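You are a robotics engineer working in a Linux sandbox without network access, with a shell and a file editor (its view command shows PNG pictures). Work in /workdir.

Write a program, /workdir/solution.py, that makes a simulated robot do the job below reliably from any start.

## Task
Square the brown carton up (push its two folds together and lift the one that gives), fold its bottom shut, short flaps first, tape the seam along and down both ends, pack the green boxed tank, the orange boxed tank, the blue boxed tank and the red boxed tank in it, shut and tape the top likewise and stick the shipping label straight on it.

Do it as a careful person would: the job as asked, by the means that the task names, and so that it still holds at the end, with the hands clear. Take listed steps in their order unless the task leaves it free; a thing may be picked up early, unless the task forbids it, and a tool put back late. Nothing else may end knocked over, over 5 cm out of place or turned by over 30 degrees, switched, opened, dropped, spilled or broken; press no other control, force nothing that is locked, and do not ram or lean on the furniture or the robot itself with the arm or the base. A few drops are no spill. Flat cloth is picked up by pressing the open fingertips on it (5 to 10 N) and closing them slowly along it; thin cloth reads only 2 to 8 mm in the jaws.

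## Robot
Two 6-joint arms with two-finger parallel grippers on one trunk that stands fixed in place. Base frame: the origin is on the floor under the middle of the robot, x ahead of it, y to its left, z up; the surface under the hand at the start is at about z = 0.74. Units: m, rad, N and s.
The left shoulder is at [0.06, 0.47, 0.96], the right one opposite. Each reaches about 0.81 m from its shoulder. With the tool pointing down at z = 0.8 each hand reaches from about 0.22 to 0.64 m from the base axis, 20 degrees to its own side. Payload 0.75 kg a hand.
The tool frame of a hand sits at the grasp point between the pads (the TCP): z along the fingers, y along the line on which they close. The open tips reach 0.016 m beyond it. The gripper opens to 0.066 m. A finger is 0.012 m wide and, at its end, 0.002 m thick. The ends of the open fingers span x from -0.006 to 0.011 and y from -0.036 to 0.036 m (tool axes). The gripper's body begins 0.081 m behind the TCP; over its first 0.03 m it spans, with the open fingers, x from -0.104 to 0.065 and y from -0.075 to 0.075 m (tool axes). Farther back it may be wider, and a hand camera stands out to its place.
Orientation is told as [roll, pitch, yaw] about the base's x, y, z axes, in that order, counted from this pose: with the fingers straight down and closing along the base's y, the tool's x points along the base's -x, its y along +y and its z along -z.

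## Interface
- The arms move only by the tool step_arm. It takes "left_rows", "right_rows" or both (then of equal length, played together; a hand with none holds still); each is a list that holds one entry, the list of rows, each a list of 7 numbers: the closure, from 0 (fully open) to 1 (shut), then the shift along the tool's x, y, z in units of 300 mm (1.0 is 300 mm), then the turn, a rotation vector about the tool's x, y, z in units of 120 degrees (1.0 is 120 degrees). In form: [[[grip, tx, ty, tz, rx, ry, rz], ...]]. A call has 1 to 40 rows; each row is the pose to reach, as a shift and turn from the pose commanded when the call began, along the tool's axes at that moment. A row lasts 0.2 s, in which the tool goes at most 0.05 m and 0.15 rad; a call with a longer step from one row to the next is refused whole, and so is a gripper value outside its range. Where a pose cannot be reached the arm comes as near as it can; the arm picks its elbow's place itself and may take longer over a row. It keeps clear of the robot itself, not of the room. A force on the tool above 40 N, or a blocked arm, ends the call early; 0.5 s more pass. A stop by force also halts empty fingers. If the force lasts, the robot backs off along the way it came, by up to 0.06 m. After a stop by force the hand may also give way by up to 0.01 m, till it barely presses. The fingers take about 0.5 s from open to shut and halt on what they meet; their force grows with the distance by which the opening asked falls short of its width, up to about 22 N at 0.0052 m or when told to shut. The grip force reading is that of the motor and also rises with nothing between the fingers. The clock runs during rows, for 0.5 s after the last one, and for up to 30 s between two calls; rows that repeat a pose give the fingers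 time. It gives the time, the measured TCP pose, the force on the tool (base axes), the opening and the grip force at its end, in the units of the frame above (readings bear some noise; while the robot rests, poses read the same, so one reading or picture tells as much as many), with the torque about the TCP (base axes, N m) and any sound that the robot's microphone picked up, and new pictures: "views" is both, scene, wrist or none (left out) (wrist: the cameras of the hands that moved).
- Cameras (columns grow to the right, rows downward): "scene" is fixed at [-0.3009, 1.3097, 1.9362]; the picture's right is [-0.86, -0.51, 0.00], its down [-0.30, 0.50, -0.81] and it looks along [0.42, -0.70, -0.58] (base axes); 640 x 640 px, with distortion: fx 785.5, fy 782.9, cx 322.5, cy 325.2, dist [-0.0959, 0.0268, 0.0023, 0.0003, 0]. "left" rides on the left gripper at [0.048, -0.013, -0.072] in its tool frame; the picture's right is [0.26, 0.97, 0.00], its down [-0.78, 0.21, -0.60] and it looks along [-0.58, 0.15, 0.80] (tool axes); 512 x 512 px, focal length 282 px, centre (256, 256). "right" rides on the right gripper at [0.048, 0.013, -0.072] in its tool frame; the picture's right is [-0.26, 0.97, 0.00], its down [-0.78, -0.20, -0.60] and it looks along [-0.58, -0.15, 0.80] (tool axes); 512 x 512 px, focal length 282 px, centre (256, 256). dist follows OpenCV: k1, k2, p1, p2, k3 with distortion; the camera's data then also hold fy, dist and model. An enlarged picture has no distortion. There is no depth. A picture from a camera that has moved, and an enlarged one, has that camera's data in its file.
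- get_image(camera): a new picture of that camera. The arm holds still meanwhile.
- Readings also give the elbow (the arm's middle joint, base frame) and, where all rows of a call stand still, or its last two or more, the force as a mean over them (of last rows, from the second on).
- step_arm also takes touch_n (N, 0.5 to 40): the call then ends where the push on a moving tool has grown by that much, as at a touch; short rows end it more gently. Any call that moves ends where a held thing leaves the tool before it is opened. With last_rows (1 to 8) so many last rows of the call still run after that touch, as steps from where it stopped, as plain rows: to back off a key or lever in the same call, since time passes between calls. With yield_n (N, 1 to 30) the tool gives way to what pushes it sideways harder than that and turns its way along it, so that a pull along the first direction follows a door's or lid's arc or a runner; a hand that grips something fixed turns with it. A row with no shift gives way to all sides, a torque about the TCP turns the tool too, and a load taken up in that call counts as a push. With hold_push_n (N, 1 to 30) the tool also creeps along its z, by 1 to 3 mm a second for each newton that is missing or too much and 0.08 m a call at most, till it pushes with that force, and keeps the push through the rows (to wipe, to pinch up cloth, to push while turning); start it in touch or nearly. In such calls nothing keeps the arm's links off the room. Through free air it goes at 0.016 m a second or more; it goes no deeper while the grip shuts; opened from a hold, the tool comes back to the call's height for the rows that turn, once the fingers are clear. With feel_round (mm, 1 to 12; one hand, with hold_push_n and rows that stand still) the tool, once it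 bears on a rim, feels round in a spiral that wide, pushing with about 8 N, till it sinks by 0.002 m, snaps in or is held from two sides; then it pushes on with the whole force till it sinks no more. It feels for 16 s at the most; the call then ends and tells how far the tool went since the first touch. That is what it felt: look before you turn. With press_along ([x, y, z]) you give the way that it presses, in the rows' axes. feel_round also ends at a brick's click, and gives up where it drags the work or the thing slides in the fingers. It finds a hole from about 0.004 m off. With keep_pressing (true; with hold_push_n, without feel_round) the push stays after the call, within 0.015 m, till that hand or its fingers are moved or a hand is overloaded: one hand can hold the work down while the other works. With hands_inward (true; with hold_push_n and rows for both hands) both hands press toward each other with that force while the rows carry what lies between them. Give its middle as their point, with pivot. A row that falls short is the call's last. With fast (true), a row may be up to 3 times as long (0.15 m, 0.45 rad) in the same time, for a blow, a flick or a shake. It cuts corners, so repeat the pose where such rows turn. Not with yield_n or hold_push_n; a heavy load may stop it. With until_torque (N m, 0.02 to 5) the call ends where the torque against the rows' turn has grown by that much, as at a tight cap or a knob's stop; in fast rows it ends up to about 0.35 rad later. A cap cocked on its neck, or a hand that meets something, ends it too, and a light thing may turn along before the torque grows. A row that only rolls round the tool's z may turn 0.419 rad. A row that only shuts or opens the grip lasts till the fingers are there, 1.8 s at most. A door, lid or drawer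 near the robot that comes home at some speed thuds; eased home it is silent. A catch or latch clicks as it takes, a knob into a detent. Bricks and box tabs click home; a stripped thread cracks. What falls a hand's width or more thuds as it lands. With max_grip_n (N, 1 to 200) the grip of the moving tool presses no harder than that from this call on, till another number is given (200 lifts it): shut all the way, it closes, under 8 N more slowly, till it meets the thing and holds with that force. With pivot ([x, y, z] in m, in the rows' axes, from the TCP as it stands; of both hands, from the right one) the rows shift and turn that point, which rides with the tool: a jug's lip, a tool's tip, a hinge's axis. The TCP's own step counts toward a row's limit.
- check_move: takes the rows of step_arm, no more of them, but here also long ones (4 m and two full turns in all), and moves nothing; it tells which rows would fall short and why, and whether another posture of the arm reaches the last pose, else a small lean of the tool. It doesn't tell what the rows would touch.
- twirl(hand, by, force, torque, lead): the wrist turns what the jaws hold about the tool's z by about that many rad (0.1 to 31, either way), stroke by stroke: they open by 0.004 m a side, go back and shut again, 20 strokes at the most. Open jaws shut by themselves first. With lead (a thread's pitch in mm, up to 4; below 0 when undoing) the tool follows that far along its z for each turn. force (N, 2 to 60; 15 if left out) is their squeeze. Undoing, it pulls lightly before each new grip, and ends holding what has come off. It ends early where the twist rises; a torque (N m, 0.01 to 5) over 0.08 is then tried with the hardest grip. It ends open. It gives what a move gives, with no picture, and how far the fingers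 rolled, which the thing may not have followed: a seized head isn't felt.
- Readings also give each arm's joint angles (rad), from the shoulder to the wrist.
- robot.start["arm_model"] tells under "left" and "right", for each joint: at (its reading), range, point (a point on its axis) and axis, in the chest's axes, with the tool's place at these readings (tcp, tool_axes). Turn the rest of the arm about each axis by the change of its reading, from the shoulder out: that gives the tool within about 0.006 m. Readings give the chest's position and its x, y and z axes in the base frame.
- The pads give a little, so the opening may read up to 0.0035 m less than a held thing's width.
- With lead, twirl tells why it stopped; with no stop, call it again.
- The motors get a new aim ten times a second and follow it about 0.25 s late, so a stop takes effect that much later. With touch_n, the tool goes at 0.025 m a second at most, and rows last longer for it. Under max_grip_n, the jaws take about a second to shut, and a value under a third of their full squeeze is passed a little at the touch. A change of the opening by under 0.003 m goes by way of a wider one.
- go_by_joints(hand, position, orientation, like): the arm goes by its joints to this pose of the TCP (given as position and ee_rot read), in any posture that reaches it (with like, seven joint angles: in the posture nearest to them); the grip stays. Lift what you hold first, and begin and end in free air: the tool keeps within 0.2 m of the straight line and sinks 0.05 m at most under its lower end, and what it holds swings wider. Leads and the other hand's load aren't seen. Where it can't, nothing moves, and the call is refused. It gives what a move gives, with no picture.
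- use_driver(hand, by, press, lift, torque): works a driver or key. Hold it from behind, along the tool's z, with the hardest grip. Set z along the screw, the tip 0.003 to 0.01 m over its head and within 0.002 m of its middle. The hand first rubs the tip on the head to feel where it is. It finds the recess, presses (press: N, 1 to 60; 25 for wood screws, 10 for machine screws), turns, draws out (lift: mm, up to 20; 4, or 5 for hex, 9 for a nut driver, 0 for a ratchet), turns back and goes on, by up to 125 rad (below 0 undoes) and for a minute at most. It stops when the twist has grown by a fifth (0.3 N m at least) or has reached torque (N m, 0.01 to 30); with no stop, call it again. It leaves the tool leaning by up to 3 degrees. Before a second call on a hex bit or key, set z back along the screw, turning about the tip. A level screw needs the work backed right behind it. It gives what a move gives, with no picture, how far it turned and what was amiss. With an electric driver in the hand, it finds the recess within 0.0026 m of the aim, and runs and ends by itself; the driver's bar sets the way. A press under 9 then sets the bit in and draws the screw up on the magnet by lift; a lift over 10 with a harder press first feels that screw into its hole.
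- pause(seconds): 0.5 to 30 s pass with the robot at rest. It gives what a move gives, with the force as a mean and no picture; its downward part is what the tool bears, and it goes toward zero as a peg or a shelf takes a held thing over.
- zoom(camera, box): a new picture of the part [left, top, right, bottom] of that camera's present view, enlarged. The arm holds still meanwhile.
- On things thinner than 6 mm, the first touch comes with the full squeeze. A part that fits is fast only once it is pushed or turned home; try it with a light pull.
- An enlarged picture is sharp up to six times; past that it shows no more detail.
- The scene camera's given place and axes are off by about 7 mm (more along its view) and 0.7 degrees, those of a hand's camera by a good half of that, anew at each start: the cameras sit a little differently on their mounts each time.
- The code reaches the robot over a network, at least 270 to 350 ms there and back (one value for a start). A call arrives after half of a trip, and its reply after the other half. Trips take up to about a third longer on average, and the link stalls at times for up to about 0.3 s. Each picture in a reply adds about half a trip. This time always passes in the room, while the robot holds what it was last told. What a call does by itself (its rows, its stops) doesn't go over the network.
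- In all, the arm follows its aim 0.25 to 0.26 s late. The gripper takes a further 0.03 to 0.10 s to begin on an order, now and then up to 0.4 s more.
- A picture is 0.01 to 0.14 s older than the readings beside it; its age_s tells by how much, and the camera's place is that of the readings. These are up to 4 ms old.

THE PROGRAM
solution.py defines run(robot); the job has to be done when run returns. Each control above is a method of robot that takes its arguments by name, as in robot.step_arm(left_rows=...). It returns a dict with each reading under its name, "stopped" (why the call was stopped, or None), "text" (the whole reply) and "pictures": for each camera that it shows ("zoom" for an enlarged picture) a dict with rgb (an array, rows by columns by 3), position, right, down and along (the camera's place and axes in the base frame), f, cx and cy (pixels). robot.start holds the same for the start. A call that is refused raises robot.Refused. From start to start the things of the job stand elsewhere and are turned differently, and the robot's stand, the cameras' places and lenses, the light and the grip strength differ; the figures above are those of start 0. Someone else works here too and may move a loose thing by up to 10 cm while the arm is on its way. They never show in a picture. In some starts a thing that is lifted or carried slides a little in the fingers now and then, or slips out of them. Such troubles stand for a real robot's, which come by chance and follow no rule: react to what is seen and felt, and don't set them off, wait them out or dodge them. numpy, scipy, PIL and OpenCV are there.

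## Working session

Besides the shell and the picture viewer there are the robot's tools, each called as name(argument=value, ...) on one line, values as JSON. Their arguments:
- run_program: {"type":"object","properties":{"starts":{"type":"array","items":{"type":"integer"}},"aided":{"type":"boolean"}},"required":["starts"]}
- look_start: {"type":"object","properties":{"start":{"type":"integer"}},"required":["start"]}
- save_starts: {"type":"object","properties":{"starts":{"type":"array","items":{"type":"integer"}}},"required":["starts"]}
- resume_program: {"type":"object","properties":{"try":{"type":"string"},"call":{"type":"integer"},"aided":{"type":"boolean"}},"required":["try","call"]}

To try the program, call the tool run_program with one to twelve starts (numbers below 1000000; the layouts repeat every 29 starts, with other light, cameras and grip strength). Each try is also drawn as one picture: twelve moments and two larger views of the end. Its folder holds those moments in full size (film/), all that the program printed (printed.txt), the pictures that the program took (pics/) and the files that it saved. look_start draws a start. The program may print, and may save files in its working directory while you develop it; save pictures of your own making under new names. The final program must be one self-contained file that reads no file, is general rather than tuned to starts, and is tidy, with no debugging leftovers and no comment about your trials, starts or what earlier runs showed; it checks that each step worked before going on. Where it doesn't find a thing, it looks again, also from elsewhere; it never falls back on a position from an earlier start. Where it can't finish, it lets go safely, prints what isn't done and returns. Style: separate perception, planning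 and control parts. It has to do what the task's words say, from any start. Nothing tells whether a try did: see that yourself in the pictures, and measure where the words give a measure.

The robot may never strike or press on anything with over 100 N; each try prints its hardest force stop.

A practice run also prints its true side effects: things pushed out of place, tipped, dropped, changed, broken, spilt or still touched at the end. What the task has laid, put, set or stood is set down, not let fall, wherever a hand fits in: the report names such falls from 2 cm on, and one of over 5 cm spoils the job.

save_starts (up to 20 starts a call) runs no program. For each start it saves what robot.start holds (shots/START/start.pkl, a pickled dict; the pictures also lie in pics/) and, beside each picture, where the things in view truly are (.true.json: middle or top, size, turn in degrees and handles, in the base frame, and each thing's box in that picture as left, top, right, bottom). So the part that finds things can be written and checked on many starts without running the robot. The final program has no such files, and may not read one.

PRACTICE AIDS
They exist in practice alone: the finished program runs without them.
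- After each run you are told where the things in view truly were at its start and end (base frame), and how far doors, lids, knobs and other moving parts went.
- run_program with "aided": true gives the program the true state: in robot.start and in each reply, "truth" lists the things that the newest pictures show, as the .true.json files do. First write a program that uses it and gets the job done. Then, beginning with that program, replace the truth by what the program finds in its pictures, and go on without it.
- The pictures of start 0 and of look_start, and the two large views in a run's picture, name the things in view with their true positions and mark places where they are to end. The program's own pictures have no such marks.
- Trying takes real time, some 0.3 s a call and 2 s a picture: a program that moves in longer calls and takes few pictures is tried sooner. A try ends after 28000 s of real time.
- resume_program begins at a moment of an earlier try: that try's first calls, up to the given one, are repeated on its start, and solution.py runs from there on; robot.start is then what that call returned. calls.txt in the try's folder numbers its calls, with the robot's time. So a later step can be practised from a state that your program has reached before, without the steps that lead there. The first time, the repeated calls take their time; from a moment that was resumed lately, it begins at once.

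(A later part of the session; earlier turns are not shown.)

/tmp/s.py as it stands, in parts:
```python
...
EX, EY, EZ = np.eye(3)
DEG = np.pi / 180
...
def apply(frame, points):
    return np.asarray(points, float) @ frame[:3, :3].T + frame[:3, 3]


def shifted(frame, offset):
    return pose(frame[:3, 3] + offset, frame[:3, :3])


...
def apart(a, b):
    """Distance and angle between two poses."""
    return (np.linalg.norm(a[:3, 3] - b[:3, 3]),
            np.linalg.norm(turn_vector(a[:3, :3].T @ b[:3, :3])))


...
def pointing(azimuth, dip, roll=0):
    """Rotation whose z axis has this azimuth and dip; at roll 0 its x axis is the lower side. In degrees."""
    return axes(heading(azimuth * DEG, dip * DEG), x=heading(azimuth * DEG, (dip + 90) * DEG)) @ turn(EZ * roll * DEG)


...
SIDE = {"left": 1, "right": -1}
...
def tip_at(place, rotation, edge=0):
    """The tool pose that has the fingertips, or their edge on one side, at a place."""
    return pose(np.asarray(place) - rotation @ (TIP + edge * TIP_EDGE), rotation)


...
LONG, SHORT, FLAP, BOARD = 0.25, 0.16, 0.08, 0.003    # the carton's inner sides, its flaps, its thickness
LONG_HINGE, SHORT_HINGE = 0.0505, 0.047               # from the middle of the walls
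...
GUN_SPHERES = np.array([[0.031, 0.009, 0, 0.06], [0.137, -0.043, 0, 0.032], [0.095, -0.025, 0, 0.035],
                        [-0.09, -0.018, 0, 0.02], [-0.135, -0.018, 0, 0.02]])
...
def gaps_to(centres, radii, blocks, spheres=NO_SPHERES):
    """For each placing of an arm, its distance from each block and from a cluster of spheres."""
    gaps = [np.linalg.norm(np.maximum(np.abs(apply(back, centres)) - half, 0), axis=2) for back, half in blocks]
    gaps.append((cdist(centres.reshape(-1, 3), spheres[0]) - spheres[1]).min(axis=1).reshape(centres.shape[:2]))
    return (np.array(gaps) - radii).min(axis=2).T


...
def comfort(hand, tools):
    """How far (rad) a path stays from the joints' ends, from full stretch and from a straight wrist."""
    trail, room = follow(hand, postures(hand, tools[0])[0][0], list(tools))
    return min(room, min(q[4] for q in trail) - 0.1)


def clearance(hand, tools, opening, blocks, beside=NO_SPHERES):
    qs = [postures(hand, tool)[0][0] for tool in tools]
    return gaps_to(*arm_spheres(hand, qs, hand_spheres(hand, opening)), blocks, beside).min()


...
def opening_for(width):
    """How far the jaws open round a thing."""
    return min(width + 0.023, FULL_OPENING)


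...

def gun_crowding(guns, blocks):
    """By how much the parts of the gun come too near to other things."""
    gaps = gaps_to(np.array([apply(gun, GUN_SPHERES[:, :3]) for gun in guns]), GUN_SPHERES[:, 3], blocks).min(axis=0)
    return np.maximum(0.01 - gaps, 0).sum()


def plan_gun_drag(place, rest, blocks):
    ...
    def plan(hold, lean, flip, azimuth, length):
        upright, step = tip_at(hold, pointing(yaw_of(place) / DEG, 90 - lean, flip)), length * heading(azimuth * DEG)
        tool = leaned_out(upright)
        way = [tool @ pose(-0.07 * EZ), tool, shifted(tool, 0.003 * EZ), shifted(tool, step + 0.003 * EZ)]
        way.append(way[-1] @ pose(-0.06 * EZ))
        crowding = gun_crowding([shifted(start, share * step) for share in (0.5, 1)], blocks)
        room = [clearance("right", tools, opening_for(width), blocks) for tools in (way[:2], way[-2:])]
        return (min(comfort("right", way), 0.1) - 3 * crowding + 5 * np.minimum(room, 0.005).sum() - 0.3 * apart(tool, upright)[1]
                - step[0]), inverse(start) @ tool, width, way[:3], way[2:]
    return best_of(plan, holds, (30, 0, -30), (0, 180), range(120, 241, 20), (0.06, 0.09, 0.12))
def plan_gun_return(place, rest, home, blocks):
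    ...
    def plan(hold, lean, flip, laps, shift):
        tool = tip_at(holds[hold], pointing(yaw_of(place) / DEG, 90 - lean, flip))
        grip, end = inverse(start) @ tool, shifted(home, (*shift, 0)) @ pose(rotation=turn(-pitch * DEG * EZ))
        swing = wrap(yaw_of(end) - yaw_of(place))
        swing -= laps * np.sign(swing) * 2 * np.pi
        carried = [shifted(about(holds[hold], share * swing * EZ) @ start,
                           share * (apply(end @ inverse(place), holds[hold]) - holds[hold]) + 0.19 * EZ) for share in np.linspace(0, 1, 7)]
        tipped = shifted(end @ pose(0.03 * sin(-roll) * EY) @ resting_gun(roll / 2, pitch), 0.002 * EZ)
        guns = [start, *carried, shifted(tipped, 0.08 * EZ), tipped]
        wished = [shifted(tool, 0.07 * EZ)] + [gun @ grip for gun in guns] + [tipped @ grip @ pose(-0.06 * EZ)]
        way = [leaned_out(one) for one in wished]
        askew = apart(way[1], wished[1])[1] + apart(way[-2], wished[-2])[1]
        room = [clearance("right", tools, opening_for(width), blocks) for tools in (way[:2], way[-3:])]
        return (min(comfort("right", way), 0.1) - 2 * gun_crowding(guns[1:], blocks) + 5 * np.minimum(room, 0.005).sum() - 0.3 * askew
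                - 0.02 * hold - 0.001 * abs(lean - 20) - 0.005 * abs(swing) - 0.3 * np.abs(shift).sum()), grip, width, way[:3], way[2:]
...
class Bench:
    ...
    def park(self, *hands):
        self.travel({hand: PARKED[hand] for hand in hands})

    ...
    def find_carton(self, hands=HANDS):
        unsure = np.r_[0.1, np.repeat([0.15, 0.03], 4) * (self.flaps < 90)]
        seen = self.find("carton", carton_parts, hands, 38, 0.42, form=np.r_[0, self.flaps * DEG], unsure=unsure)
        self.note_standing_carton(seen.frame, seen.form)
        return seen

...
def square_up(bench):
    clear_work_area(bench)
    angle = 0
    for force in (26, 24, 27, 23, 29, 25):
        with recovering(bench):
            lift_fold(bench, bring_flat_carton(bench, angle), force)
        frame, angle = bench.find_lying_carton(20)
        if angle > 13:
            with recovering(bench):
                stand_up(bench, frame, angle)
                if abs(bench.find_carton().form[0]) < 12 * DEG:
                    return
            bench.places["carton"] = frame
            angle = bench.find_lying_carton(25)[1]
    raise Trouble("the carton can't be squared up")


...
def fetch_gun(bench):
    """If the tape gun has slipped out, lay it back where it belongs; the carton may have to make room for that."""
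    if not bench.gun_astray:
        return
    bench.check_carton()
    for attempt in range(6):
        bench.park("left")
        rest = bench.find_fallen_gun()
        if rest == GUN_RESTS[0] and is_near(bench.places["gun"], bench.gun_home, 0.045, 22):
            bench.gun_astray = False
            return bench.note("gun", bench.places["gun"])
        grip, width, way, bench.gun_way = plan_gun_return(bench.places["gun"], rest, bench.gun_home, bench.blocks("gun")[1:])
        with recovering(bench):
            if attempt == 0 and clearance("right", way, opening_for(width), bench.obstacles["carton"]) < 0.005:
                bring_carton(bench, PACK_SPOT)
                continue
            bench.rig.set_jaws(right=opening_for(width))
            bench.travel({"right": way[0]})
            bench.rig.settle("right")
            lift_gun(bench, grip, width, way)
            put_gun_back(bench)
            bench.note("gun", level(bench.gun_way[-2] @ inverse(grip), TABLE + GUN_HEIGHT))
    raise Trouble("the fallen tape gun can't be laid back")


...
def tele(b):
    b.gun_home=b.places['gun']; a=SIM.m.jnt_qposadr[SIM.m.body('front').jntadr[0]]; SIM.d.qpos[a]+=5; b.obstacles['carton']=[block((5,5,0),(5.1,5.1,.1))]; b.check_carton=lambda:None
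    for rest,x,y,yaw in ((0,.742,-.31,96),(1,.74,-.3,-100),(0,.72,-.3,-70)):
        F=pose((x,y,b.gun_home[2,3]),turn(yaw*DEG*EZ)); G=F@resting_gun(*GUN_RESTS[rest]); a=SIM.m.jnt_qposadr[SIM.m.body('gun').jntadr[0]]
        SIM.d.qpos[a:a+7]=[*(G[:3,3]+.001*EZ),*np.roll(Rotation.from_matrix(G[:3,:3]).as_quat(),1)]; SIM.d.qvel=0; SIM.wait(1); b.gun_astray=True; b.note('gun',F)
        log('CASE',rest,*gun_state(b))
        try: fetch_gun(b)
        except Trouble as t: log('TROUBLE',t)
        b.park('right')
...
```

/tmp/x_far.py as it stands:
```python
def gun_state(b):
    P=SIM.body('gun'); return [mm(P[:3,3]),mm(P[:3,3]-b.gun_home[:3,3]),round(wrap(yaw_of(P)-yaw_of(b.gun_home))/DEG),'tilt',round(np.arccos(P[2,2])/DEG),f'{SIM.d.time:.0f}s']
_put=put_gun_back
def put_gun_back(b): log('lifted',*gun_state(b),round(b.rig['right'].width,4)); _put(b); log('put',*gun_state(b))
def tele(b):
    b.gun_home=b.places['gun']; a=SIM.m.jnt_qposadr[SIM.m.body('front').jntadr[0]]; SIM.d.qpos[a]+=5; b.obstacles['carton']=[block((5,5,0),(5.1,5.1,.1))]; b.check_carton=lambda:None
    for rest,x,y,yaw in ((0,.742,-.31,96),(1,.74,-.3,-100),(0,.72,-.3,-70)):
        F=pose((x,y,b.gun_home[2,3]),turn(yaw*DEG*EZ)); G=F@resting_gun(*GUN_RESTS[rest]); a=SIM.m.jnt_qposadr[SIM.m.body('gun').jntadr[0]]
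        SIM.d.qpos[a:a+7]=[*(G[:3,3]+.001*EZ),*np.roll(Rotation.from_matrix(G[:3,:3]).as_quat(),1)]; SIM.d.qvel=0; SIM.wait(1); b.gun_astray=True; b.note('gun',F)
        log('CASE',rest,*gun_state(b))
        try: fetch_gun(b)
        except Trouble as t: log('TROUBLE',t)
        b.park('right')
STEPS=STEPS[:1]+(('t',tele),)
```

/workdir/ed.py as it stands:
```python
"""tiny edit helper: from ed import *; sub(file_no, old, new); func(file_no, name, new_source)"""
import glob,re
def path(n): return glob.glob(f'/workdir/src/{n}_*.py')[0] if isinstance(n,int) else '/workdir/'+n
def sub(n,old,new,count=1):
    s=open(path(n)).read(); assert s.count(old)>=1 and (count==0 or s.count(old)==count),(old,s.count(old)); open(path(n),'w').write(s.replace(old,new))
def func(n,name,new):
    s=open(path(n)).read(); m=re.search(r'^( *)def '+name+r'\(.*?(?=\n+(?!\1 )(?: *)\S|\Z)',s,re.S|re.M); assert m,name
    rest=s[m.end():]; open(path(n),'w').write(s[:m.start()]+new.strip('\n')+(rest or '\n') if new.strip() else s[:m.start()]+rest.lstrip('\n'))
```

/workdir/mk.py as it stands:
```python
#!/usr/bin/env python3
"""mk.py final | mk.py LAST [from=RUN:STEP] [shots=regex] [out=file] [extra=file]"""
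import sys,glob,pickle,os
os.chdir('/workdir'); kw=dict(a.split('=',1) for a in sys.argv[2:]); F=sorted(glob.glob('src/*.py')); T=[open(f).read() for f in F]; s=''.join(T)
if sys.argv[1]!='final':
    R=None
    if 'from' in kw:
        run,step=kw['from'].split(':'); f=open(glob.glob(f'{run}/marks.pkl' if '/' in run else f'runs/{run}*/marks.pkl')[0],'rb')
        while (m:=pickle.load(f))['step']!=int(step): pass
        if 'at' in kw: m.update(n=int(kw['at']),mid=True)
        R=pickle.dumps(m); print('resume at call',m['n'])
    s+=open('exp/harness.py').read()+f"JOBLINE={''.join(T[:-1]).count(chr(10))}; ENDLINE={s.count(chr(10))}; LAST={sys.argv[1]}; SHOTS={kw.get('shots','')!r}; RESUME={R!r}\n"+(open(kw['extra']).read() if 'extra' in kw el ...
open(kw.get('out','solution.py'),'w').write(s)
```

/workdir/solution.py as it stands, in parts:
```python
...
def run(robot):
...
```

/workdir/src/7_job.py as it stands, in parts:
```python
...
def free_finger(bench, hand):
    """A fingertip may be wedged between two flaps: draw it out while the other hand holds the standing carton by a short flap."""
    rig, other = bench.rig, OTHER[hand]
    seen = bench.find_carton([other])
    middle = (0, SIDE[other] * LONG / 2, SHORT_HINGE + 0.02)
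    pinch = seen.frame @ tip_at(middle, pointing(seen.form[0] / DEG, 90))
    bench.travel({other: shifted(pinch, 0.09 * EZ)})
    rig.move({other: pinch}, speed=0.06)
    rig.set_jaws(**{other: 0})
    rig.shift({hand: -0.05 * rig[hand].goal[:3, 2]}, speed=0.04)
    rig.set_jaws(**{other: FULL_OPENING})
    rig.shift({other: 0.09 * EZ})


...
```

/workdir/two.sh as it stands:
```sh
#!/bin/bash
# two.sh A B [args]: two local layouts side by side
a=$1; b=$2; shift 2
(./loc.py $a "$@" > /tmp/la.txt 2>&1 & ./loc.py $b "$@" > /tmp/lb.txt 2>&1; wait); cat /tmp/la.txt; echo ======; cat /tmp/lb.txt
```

View /tmp/m.png

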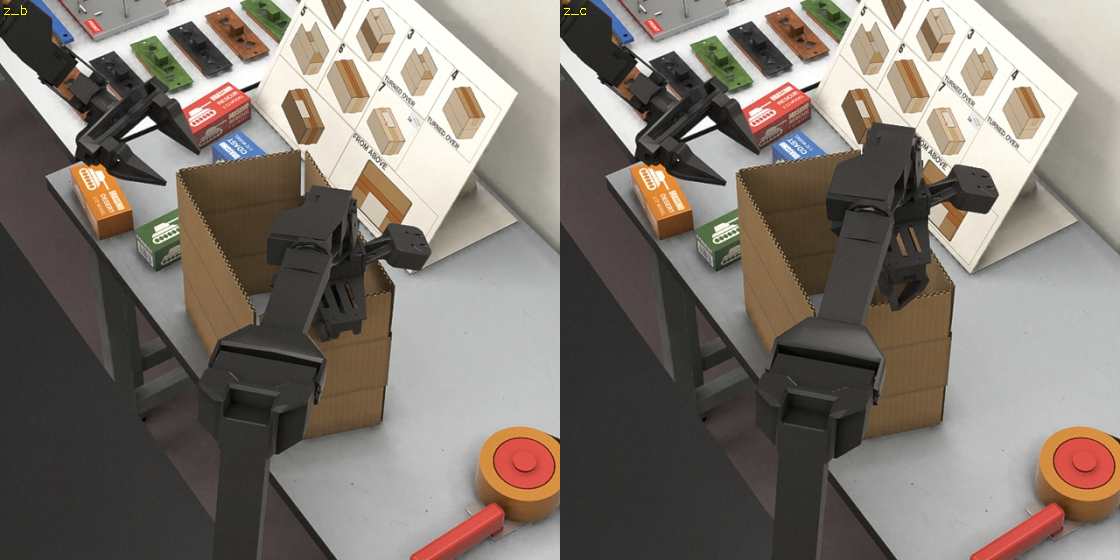

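```bash
cd /workdir; cat > /tmp/e.py <<'E'
from ed import *
sub(7,'''    seen = bench.find_carton([other])
    middle = (0, SIDE[other] * LONG / 2, SHORT_HINGE + 0.02)
    pinch = seen.frame @ tip_at(middle, pointing(seen.form[0] / DEG, 90))
''','''    pinch = bench.find_carton([other]).frame @ tip_at((0, SIDE[other] * LONG / 2, SHORT_HINGE + 0.02), pointing(0, 90))
''')
sub(7,"form[0]) < 12 * DEG","form[0]) < 18 * DEG")
sub(5,"upright, step = tip_at(hold, pointing(","upright, step = tip_at(hold + 0.011 * EZ, pointing(")
sub(5,"min(comfort(\"right\", way), 0.1) - 3 * crowding","min(comfort(\"right\", way), 0.1) - 6 * crowding")
E
PYTHONPATH=. python3 /tmp/e.py; sed -i "s/; b.check_carton=lambda:None//; 1i Bench.check_carton=lambda *a:None" /tmp/x_far.py; ./mk.py 1 out=/tmp/s.py extra=/tmp/x_far.py; ./two.sh 26 16 src=/tmp/s.py | tr '|' '\n' | cut -c1-250
```

```text
STEP 0 call 0 0s 
 seen 9s [406 49] -11 [2] 
 STEP 1 call 4 edge 245 9s 
 CASE 0 [742 -310 769] [283 21 0] 96 tilt 0 10s 
 lifted [745 -310 775] [285 21 6] 98 tilt 12 26s 0.0302 
 put [732 -342 769] [272 -11 0] 102 tilt 0 36s 
 lifted [733 -342 774] [274 -11 5] 104 tilt 9 53s 0.0301 
 put [643 -331 769] [184 0 0] 110 tilt 0 63s 
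 lifted [635 -325 947] [176 6 178] 110 tilt 20 86s 0.022 
 put [462 -306 769] [3 25 0] 0 tilt 0 100s 
 CASE 1 [740 -300 790] [281 31 21] -100 tilt 90 111s 
 lifted [734 -306 791] [275 25 22] -85 tilt 90 129s 0.0664 
 put [624 -306 788] [164 25 19] -97 tilt 35 138s 
 TROUBLE the fallen tape gun isn't to be seen 
 CASE 0 [720 -300 769] [261 31 0] -70 tilt 0 156s 
 lifted [707 -306 970] [247 24 201] -71 tilt 30 174s 0.022 
 put [454 -308 769] [-5 23 0] 0 tilt 0 188s 
 STEP 2 call 106 197s
TIGHT 419r.q2=5 421r.q2=5 427r.q2=5 452r.q2=5 420r.q2=8
CONTACTS feeder~right.rail@29.6-60.3 gun~wall@52.7-55.3 feeder~right.finger0@60.4-64.2 gun.roller~right.rail@122.8-135.2 gun.plate2~right.rail@123.2-131.8 feeder~gun.plate2@136.7-154.9
MOVED carton 68568175 gun 23 label 45
sim 197s wall 22s
======
Setback: the force on the tool passed its limit.
Setback: the jaws have missed the tape gun.
Setback: the jaws have missed the tape gun.
STEP 0 call 0 0s 
 seen 9s [358 56] 14 [2] 
 STEP 1 call 4 edge 245 9s 
 CASE 0 [742 -310 769] [251 -22 0] 95 tilt 0 10s 
 lifted [745 -310 775] [253 -22 6] 97 tilt 12 26s 0.0302 
 put [718 -325 769] [227 -37 0] 102 tilt 0 36s 
 SETBACK 33 the force on the tool passed its limit fetch_gun:481 lift_gun:420 
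 SETBACK 52 the jaws have missed the tape gun fetch_gun:481 lift_gun:424 
 lifted [752 -303 771] [261 -15 2] 96 tilt 5 115s 0.0322 
 put [707 -343 769] [216 -55 0] 98 tilt 0 124s 
 SETBACK 86 the jaws have missed the tape gun fetch_gun:481 lift_gun:424 
 lifted [708 -320 773] [217 -33 4] 89 tilt 8 170s 0.0271 
 put [606 -312 769] [114 -24 0] 90 tilt 0 180s 
 TROUBLE the fallen tape gun can't be laid back 
 CASE 1 [740 -300 790] [249 -12 21] -101 tilt 90 185s 
 lifted [741 -309 797] [250 -21 28] -99 tilt 90 203s 0.0658 
 put [606 -307 788] [115 -20 19] -87 tilt 35 212s 
 TROUBLE the fallen tape gun isn't to be seen 
 CASE 0 [720 -300 769] [229 -12 0] -71 tilt 0 230s 
 lifted [707 -306 971] [216 -18 202] -72 tilt 30 248s 0.022 
 put [490 -289 769] [-1 -2 0] 0 tilt 0 262s 
 STEP 2 call 151 271s
TIGHT 419r.q2=1 421r.q2=1 427r.q2=2 452r.q2=2 420r.q2=1 162r.q2=3 423r.q2=1 453r.q2=6
CONTACTS feeder~right.rail@29.2-121.6 feeder~right.finger1@33.2-36.9 right~LIMIT1@55.1-56.2 gun~wall@83.5-116.9 gun.roll~right.cam@87.9-92.8 right.finger1~table@89.0-151.4 feeder~right.finger0@118.2-125.4 feeder~gun.handle@173.7-176.3 gun.roller~righ
MOVED carton 168860112 label 75
sim 271s wall 30s
```

```bash
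cd /workdir; cat > /tmp/e.py <<'E'
from ed import *
func(5,'gun_crowding','''def gun_gaps(guns, blocks):
    """How near each part of the gun comes to other things; more than a finger's width doesn't count."""
    return gaps_to(np.array([apply(gun, GUN_SPHERES[:, :3]) for gun in guns]), GUN_SPHERES[:, 3], blocks).min(axis=0, initial=0.01)
''')
sub(5,'''        crowding = gun_crowding([shifted(start, share * step) for share in (0.5, 1)], blocks)
        room = [clearance("right", tools, opening_for(width), blocks) for tools in (way[:2], way[-2:])]
        return (min(comfort("right", way), 0.1) - 6 * crowding + 5 * np.minimum(room, 0.005).sum() - 0.3 * apart(tool, upright)[1]
''','''        crowding = (gun_gaps([start], blocks) - gun_gaps([shifted(start, share * step) for share in (0, 0.6, 1.2)], blocks)).sum()
        room = [clearance("right", [way[k]], opening_for(width), blocks) for k in (0, 1, 3, 4)]
        return (min(comfort("right", way), 0.1) - 2 * crowding + 5 * np.minimum(room, 0.01).sum() - 0.3 * apart(tool, upright)[1]
''')
sub(5,'''        return (min(comfort("right", way), 0.1) - 2 * gun_crowding(guns[1:], blocks) + 5 * np.minimum(room, 0.005).sum() - 0.3 * askew''',
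'''        return (min(comfort("right", way), 0.1) + 2 * gun_gaps(guns[1:], blocks).sum() + 5 * np.minimum(room, 0.005).sum() - 0.3 * askew''')
sub(7,"    for attempt in range(6):\n        bench.park(\"left\")","    for attempt in range(8):\n        bench.park(\"left\")")
E
PYTHONPATH=. python3 /tmp/e.py; ./mk.py 1 out=/tmp/s.py extra=/tmp/x_far.py; ./two.sh 26 16 src=/tmp/s.py | tr '|' '\n' | cut -c1-250; ./mk.py final; ./lint.py
```

```text
Setback: a hand has lost what it held.
STEP 0 call 0 0s 
 seen 9s [406 49] -11 [2] 
 STEP 1 call 4 edge 245 9s 
 CASE 0 [742 -310 769] [283 21 0] 96 tilt 0 10s 
 lifted [745 -310 775] [285 21 6] 98 tilt 12 26s 0.0302 
 put [679 -301 769] [220 30 0] 101 tilt 0 36s 
 lifted [681 -301 772] [222 30 3] 102 tilt 7 54s 0.0262 
 put [635 -295 769] [176 35 0] 102 tilt 0 63s 
 lifted [628 -296 955] [169 35 186] 103 tilt 20 84s 0.022 
 put [456 -307 769] [-3 23 0] 0 tilt 0 105s 
 CASE 1 [740 -300 790] [281 31 21] -100 tilt 90 118s 
 lifted [752 -298 793] [293 33 24] -101 tilt 98 136s 0.0334 
 SETBACK 74 a hand has lost what it held fetch_gun:482 put_gun_back:453 
 lifted [592 -301 955] [133 30 186] -129 tilt 5 166s 0.022 
 put [459 -305 769] [0 25 0] 0 tilt 0 182s 
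 CASE 0 [720 -300 769] [261 31 0] -70 tilt 0 192s 
 lifted [721 -301 783] [261 30 14] -71 tilt 21 209s 0.022 
 put [683 -335 769] [224 -4 0] -69 tilt 0 218s 
 lifted [675 -334 967] [216 -4 198] -69 tilt 15 243s 0.022 
 put [454 -307 769] [-5 23 0] 0 tilt 0 257s 
 STEP 2 call 142 266s
TIGHT 419r.q2=5 421r.q2=5 427r.q2=6 452r.q2=6 453r.s=10 455r.s=10 456r.s=10 457r.s=10 459r.s=10 420r.q2=6
CONTACTS gun.roller~right.rail@129.2-129.2 gun~wall@135.4-138.6 feeder~gun.roll@144.2-144.8
MOVED carton 111819919 gun 24
sim 266s wall 36s
======
Setback: a hand has lost what it held.
STEP 0 call 0 0s 
 seen 9s [358 56] 14 [2] 
 STEP 1 call 4 edge 245 9s 
 CASE 0 [742 -310 769] [251 -22 0] 95 tilt 0 10s 
 lifted [745 -310 775] [253 -22 6] 97 tilt 12 26s 0.0302 
 put [708 -303 769] [217 -15 0] 97 tilt 0 36s 
 lifted [710 -303 774] [219 -15 5] 98 tilt 9 54s 0.0288 
 put [611 -292 769] [120 -5 0] 98 tilt 0 64s 
 lifted [608 -293 947] [117 -5 178] 97 tilt 12 84s 0.022 
 put [493 -286 769] [2 2 0] 0 tilt 0 105s 
 CASE 1 [740 -300 790] [249 -12 21] -101 tilt 90 118s 
 lifted [752 -298 793] [261 -10 24] -102 tilt 98 136s 0.0332 
 SETBACK 74 a hand has lost what it held fetch_gun:482 put_gun_back:453 
 lifted [680 -326 979] [188 -38 210] -110 tilt 72 168s 0.054 
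 put [487 -278 769] [-4 10 0] 6 tilt 0 182s 
 CASE 0 [720 -300 769] [229 -12 0] -71 tilt 0 193s 
 lifted [721 -300 783] [230 -13 14] -72 tilt 21 210s 0.022 
 put [612 -293 769] [121 -5 0] -65 tilt 0 220s 
 lifted [610 -293 957] [119 -6 188] -65 tilt 2 242s 0.022 
 put [488 -287 769] [-3 0 0] 0 tilt 0 255s 
 STEP 2 call 141 264s
TIGHT 419r.q2=5 421r.q2=5 427r.q2=6 452r.q2=6 420r.q2=5
CONTACTS feeder~right.rail@33.0-33.1 feeder~gun.handle@57.2-81.8 gun.roller~right.rail@129.4-129.5 gun~wall@135.6-138.8 feeder~gun.roll@145.4-164.1 gun.roller~right.bracket@160.1-170.5 feeder~gun.roller@213.1-215.5
MOVED carton 110712630 gun 4 label 73
sim 264s wall 38s
unused: set()
search unused {'merit'}
2372 lines; longest 139 ; over 140: 0
```

```bash
cd /workdir; ./mk.py final; ./lint.py; grep -c "def free_finger\|def plan_gun_drag\|^def run(" solution.py; tail -25 solution.py; rm -rf old/src_082; cp -r src old/src_082; cp solution.py old/solution_082.py; ls runs | tail -2
```

```text
unused: set()
search unused {'merit'}
2372 lines; longest 139 ; over 140: 0
3
    if not is_near(bench.find("label", label_parts, HANDS, 60, 0.3).frame, place, 0.04, 10):
        raise Trouble("the label isn't straight on the carton")


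STEPS = (("finding the things", Bench.survey), ("squaring the carton up", square_up), ("folding the bottom shut", shut_flaps),
         ("taping the bottom", tape_seam), ("turning the carton over", turn_over), ("packing the tanks", pack),
         ("folding the top shut", shut_top), ("taping the top", tape_seam), ("sticking the label on", stick_label))


def run(robot):
    bench = Bench(robot)
    for done, (_, step) in enumerate(STEPS):
        try:
            step(bench)
        except (Trouble, robot.Refused) as trouble:
            print(f"Stopped: {trouble}. Not done: {', '.join(name for name, _ in STEPS[done:])}.")
            with suppress(Trouble, robot.Refused):
                let_go(bench)
            break
    else:
        print("The carton is packed, taped and labelled.")
    if bench.gun_astray:
        print("Not done: laying the tape gun back.")
    with suppress(Trouble, robot.Refused):
        bench.park(*HANDS)
L_start8
L_start9
```

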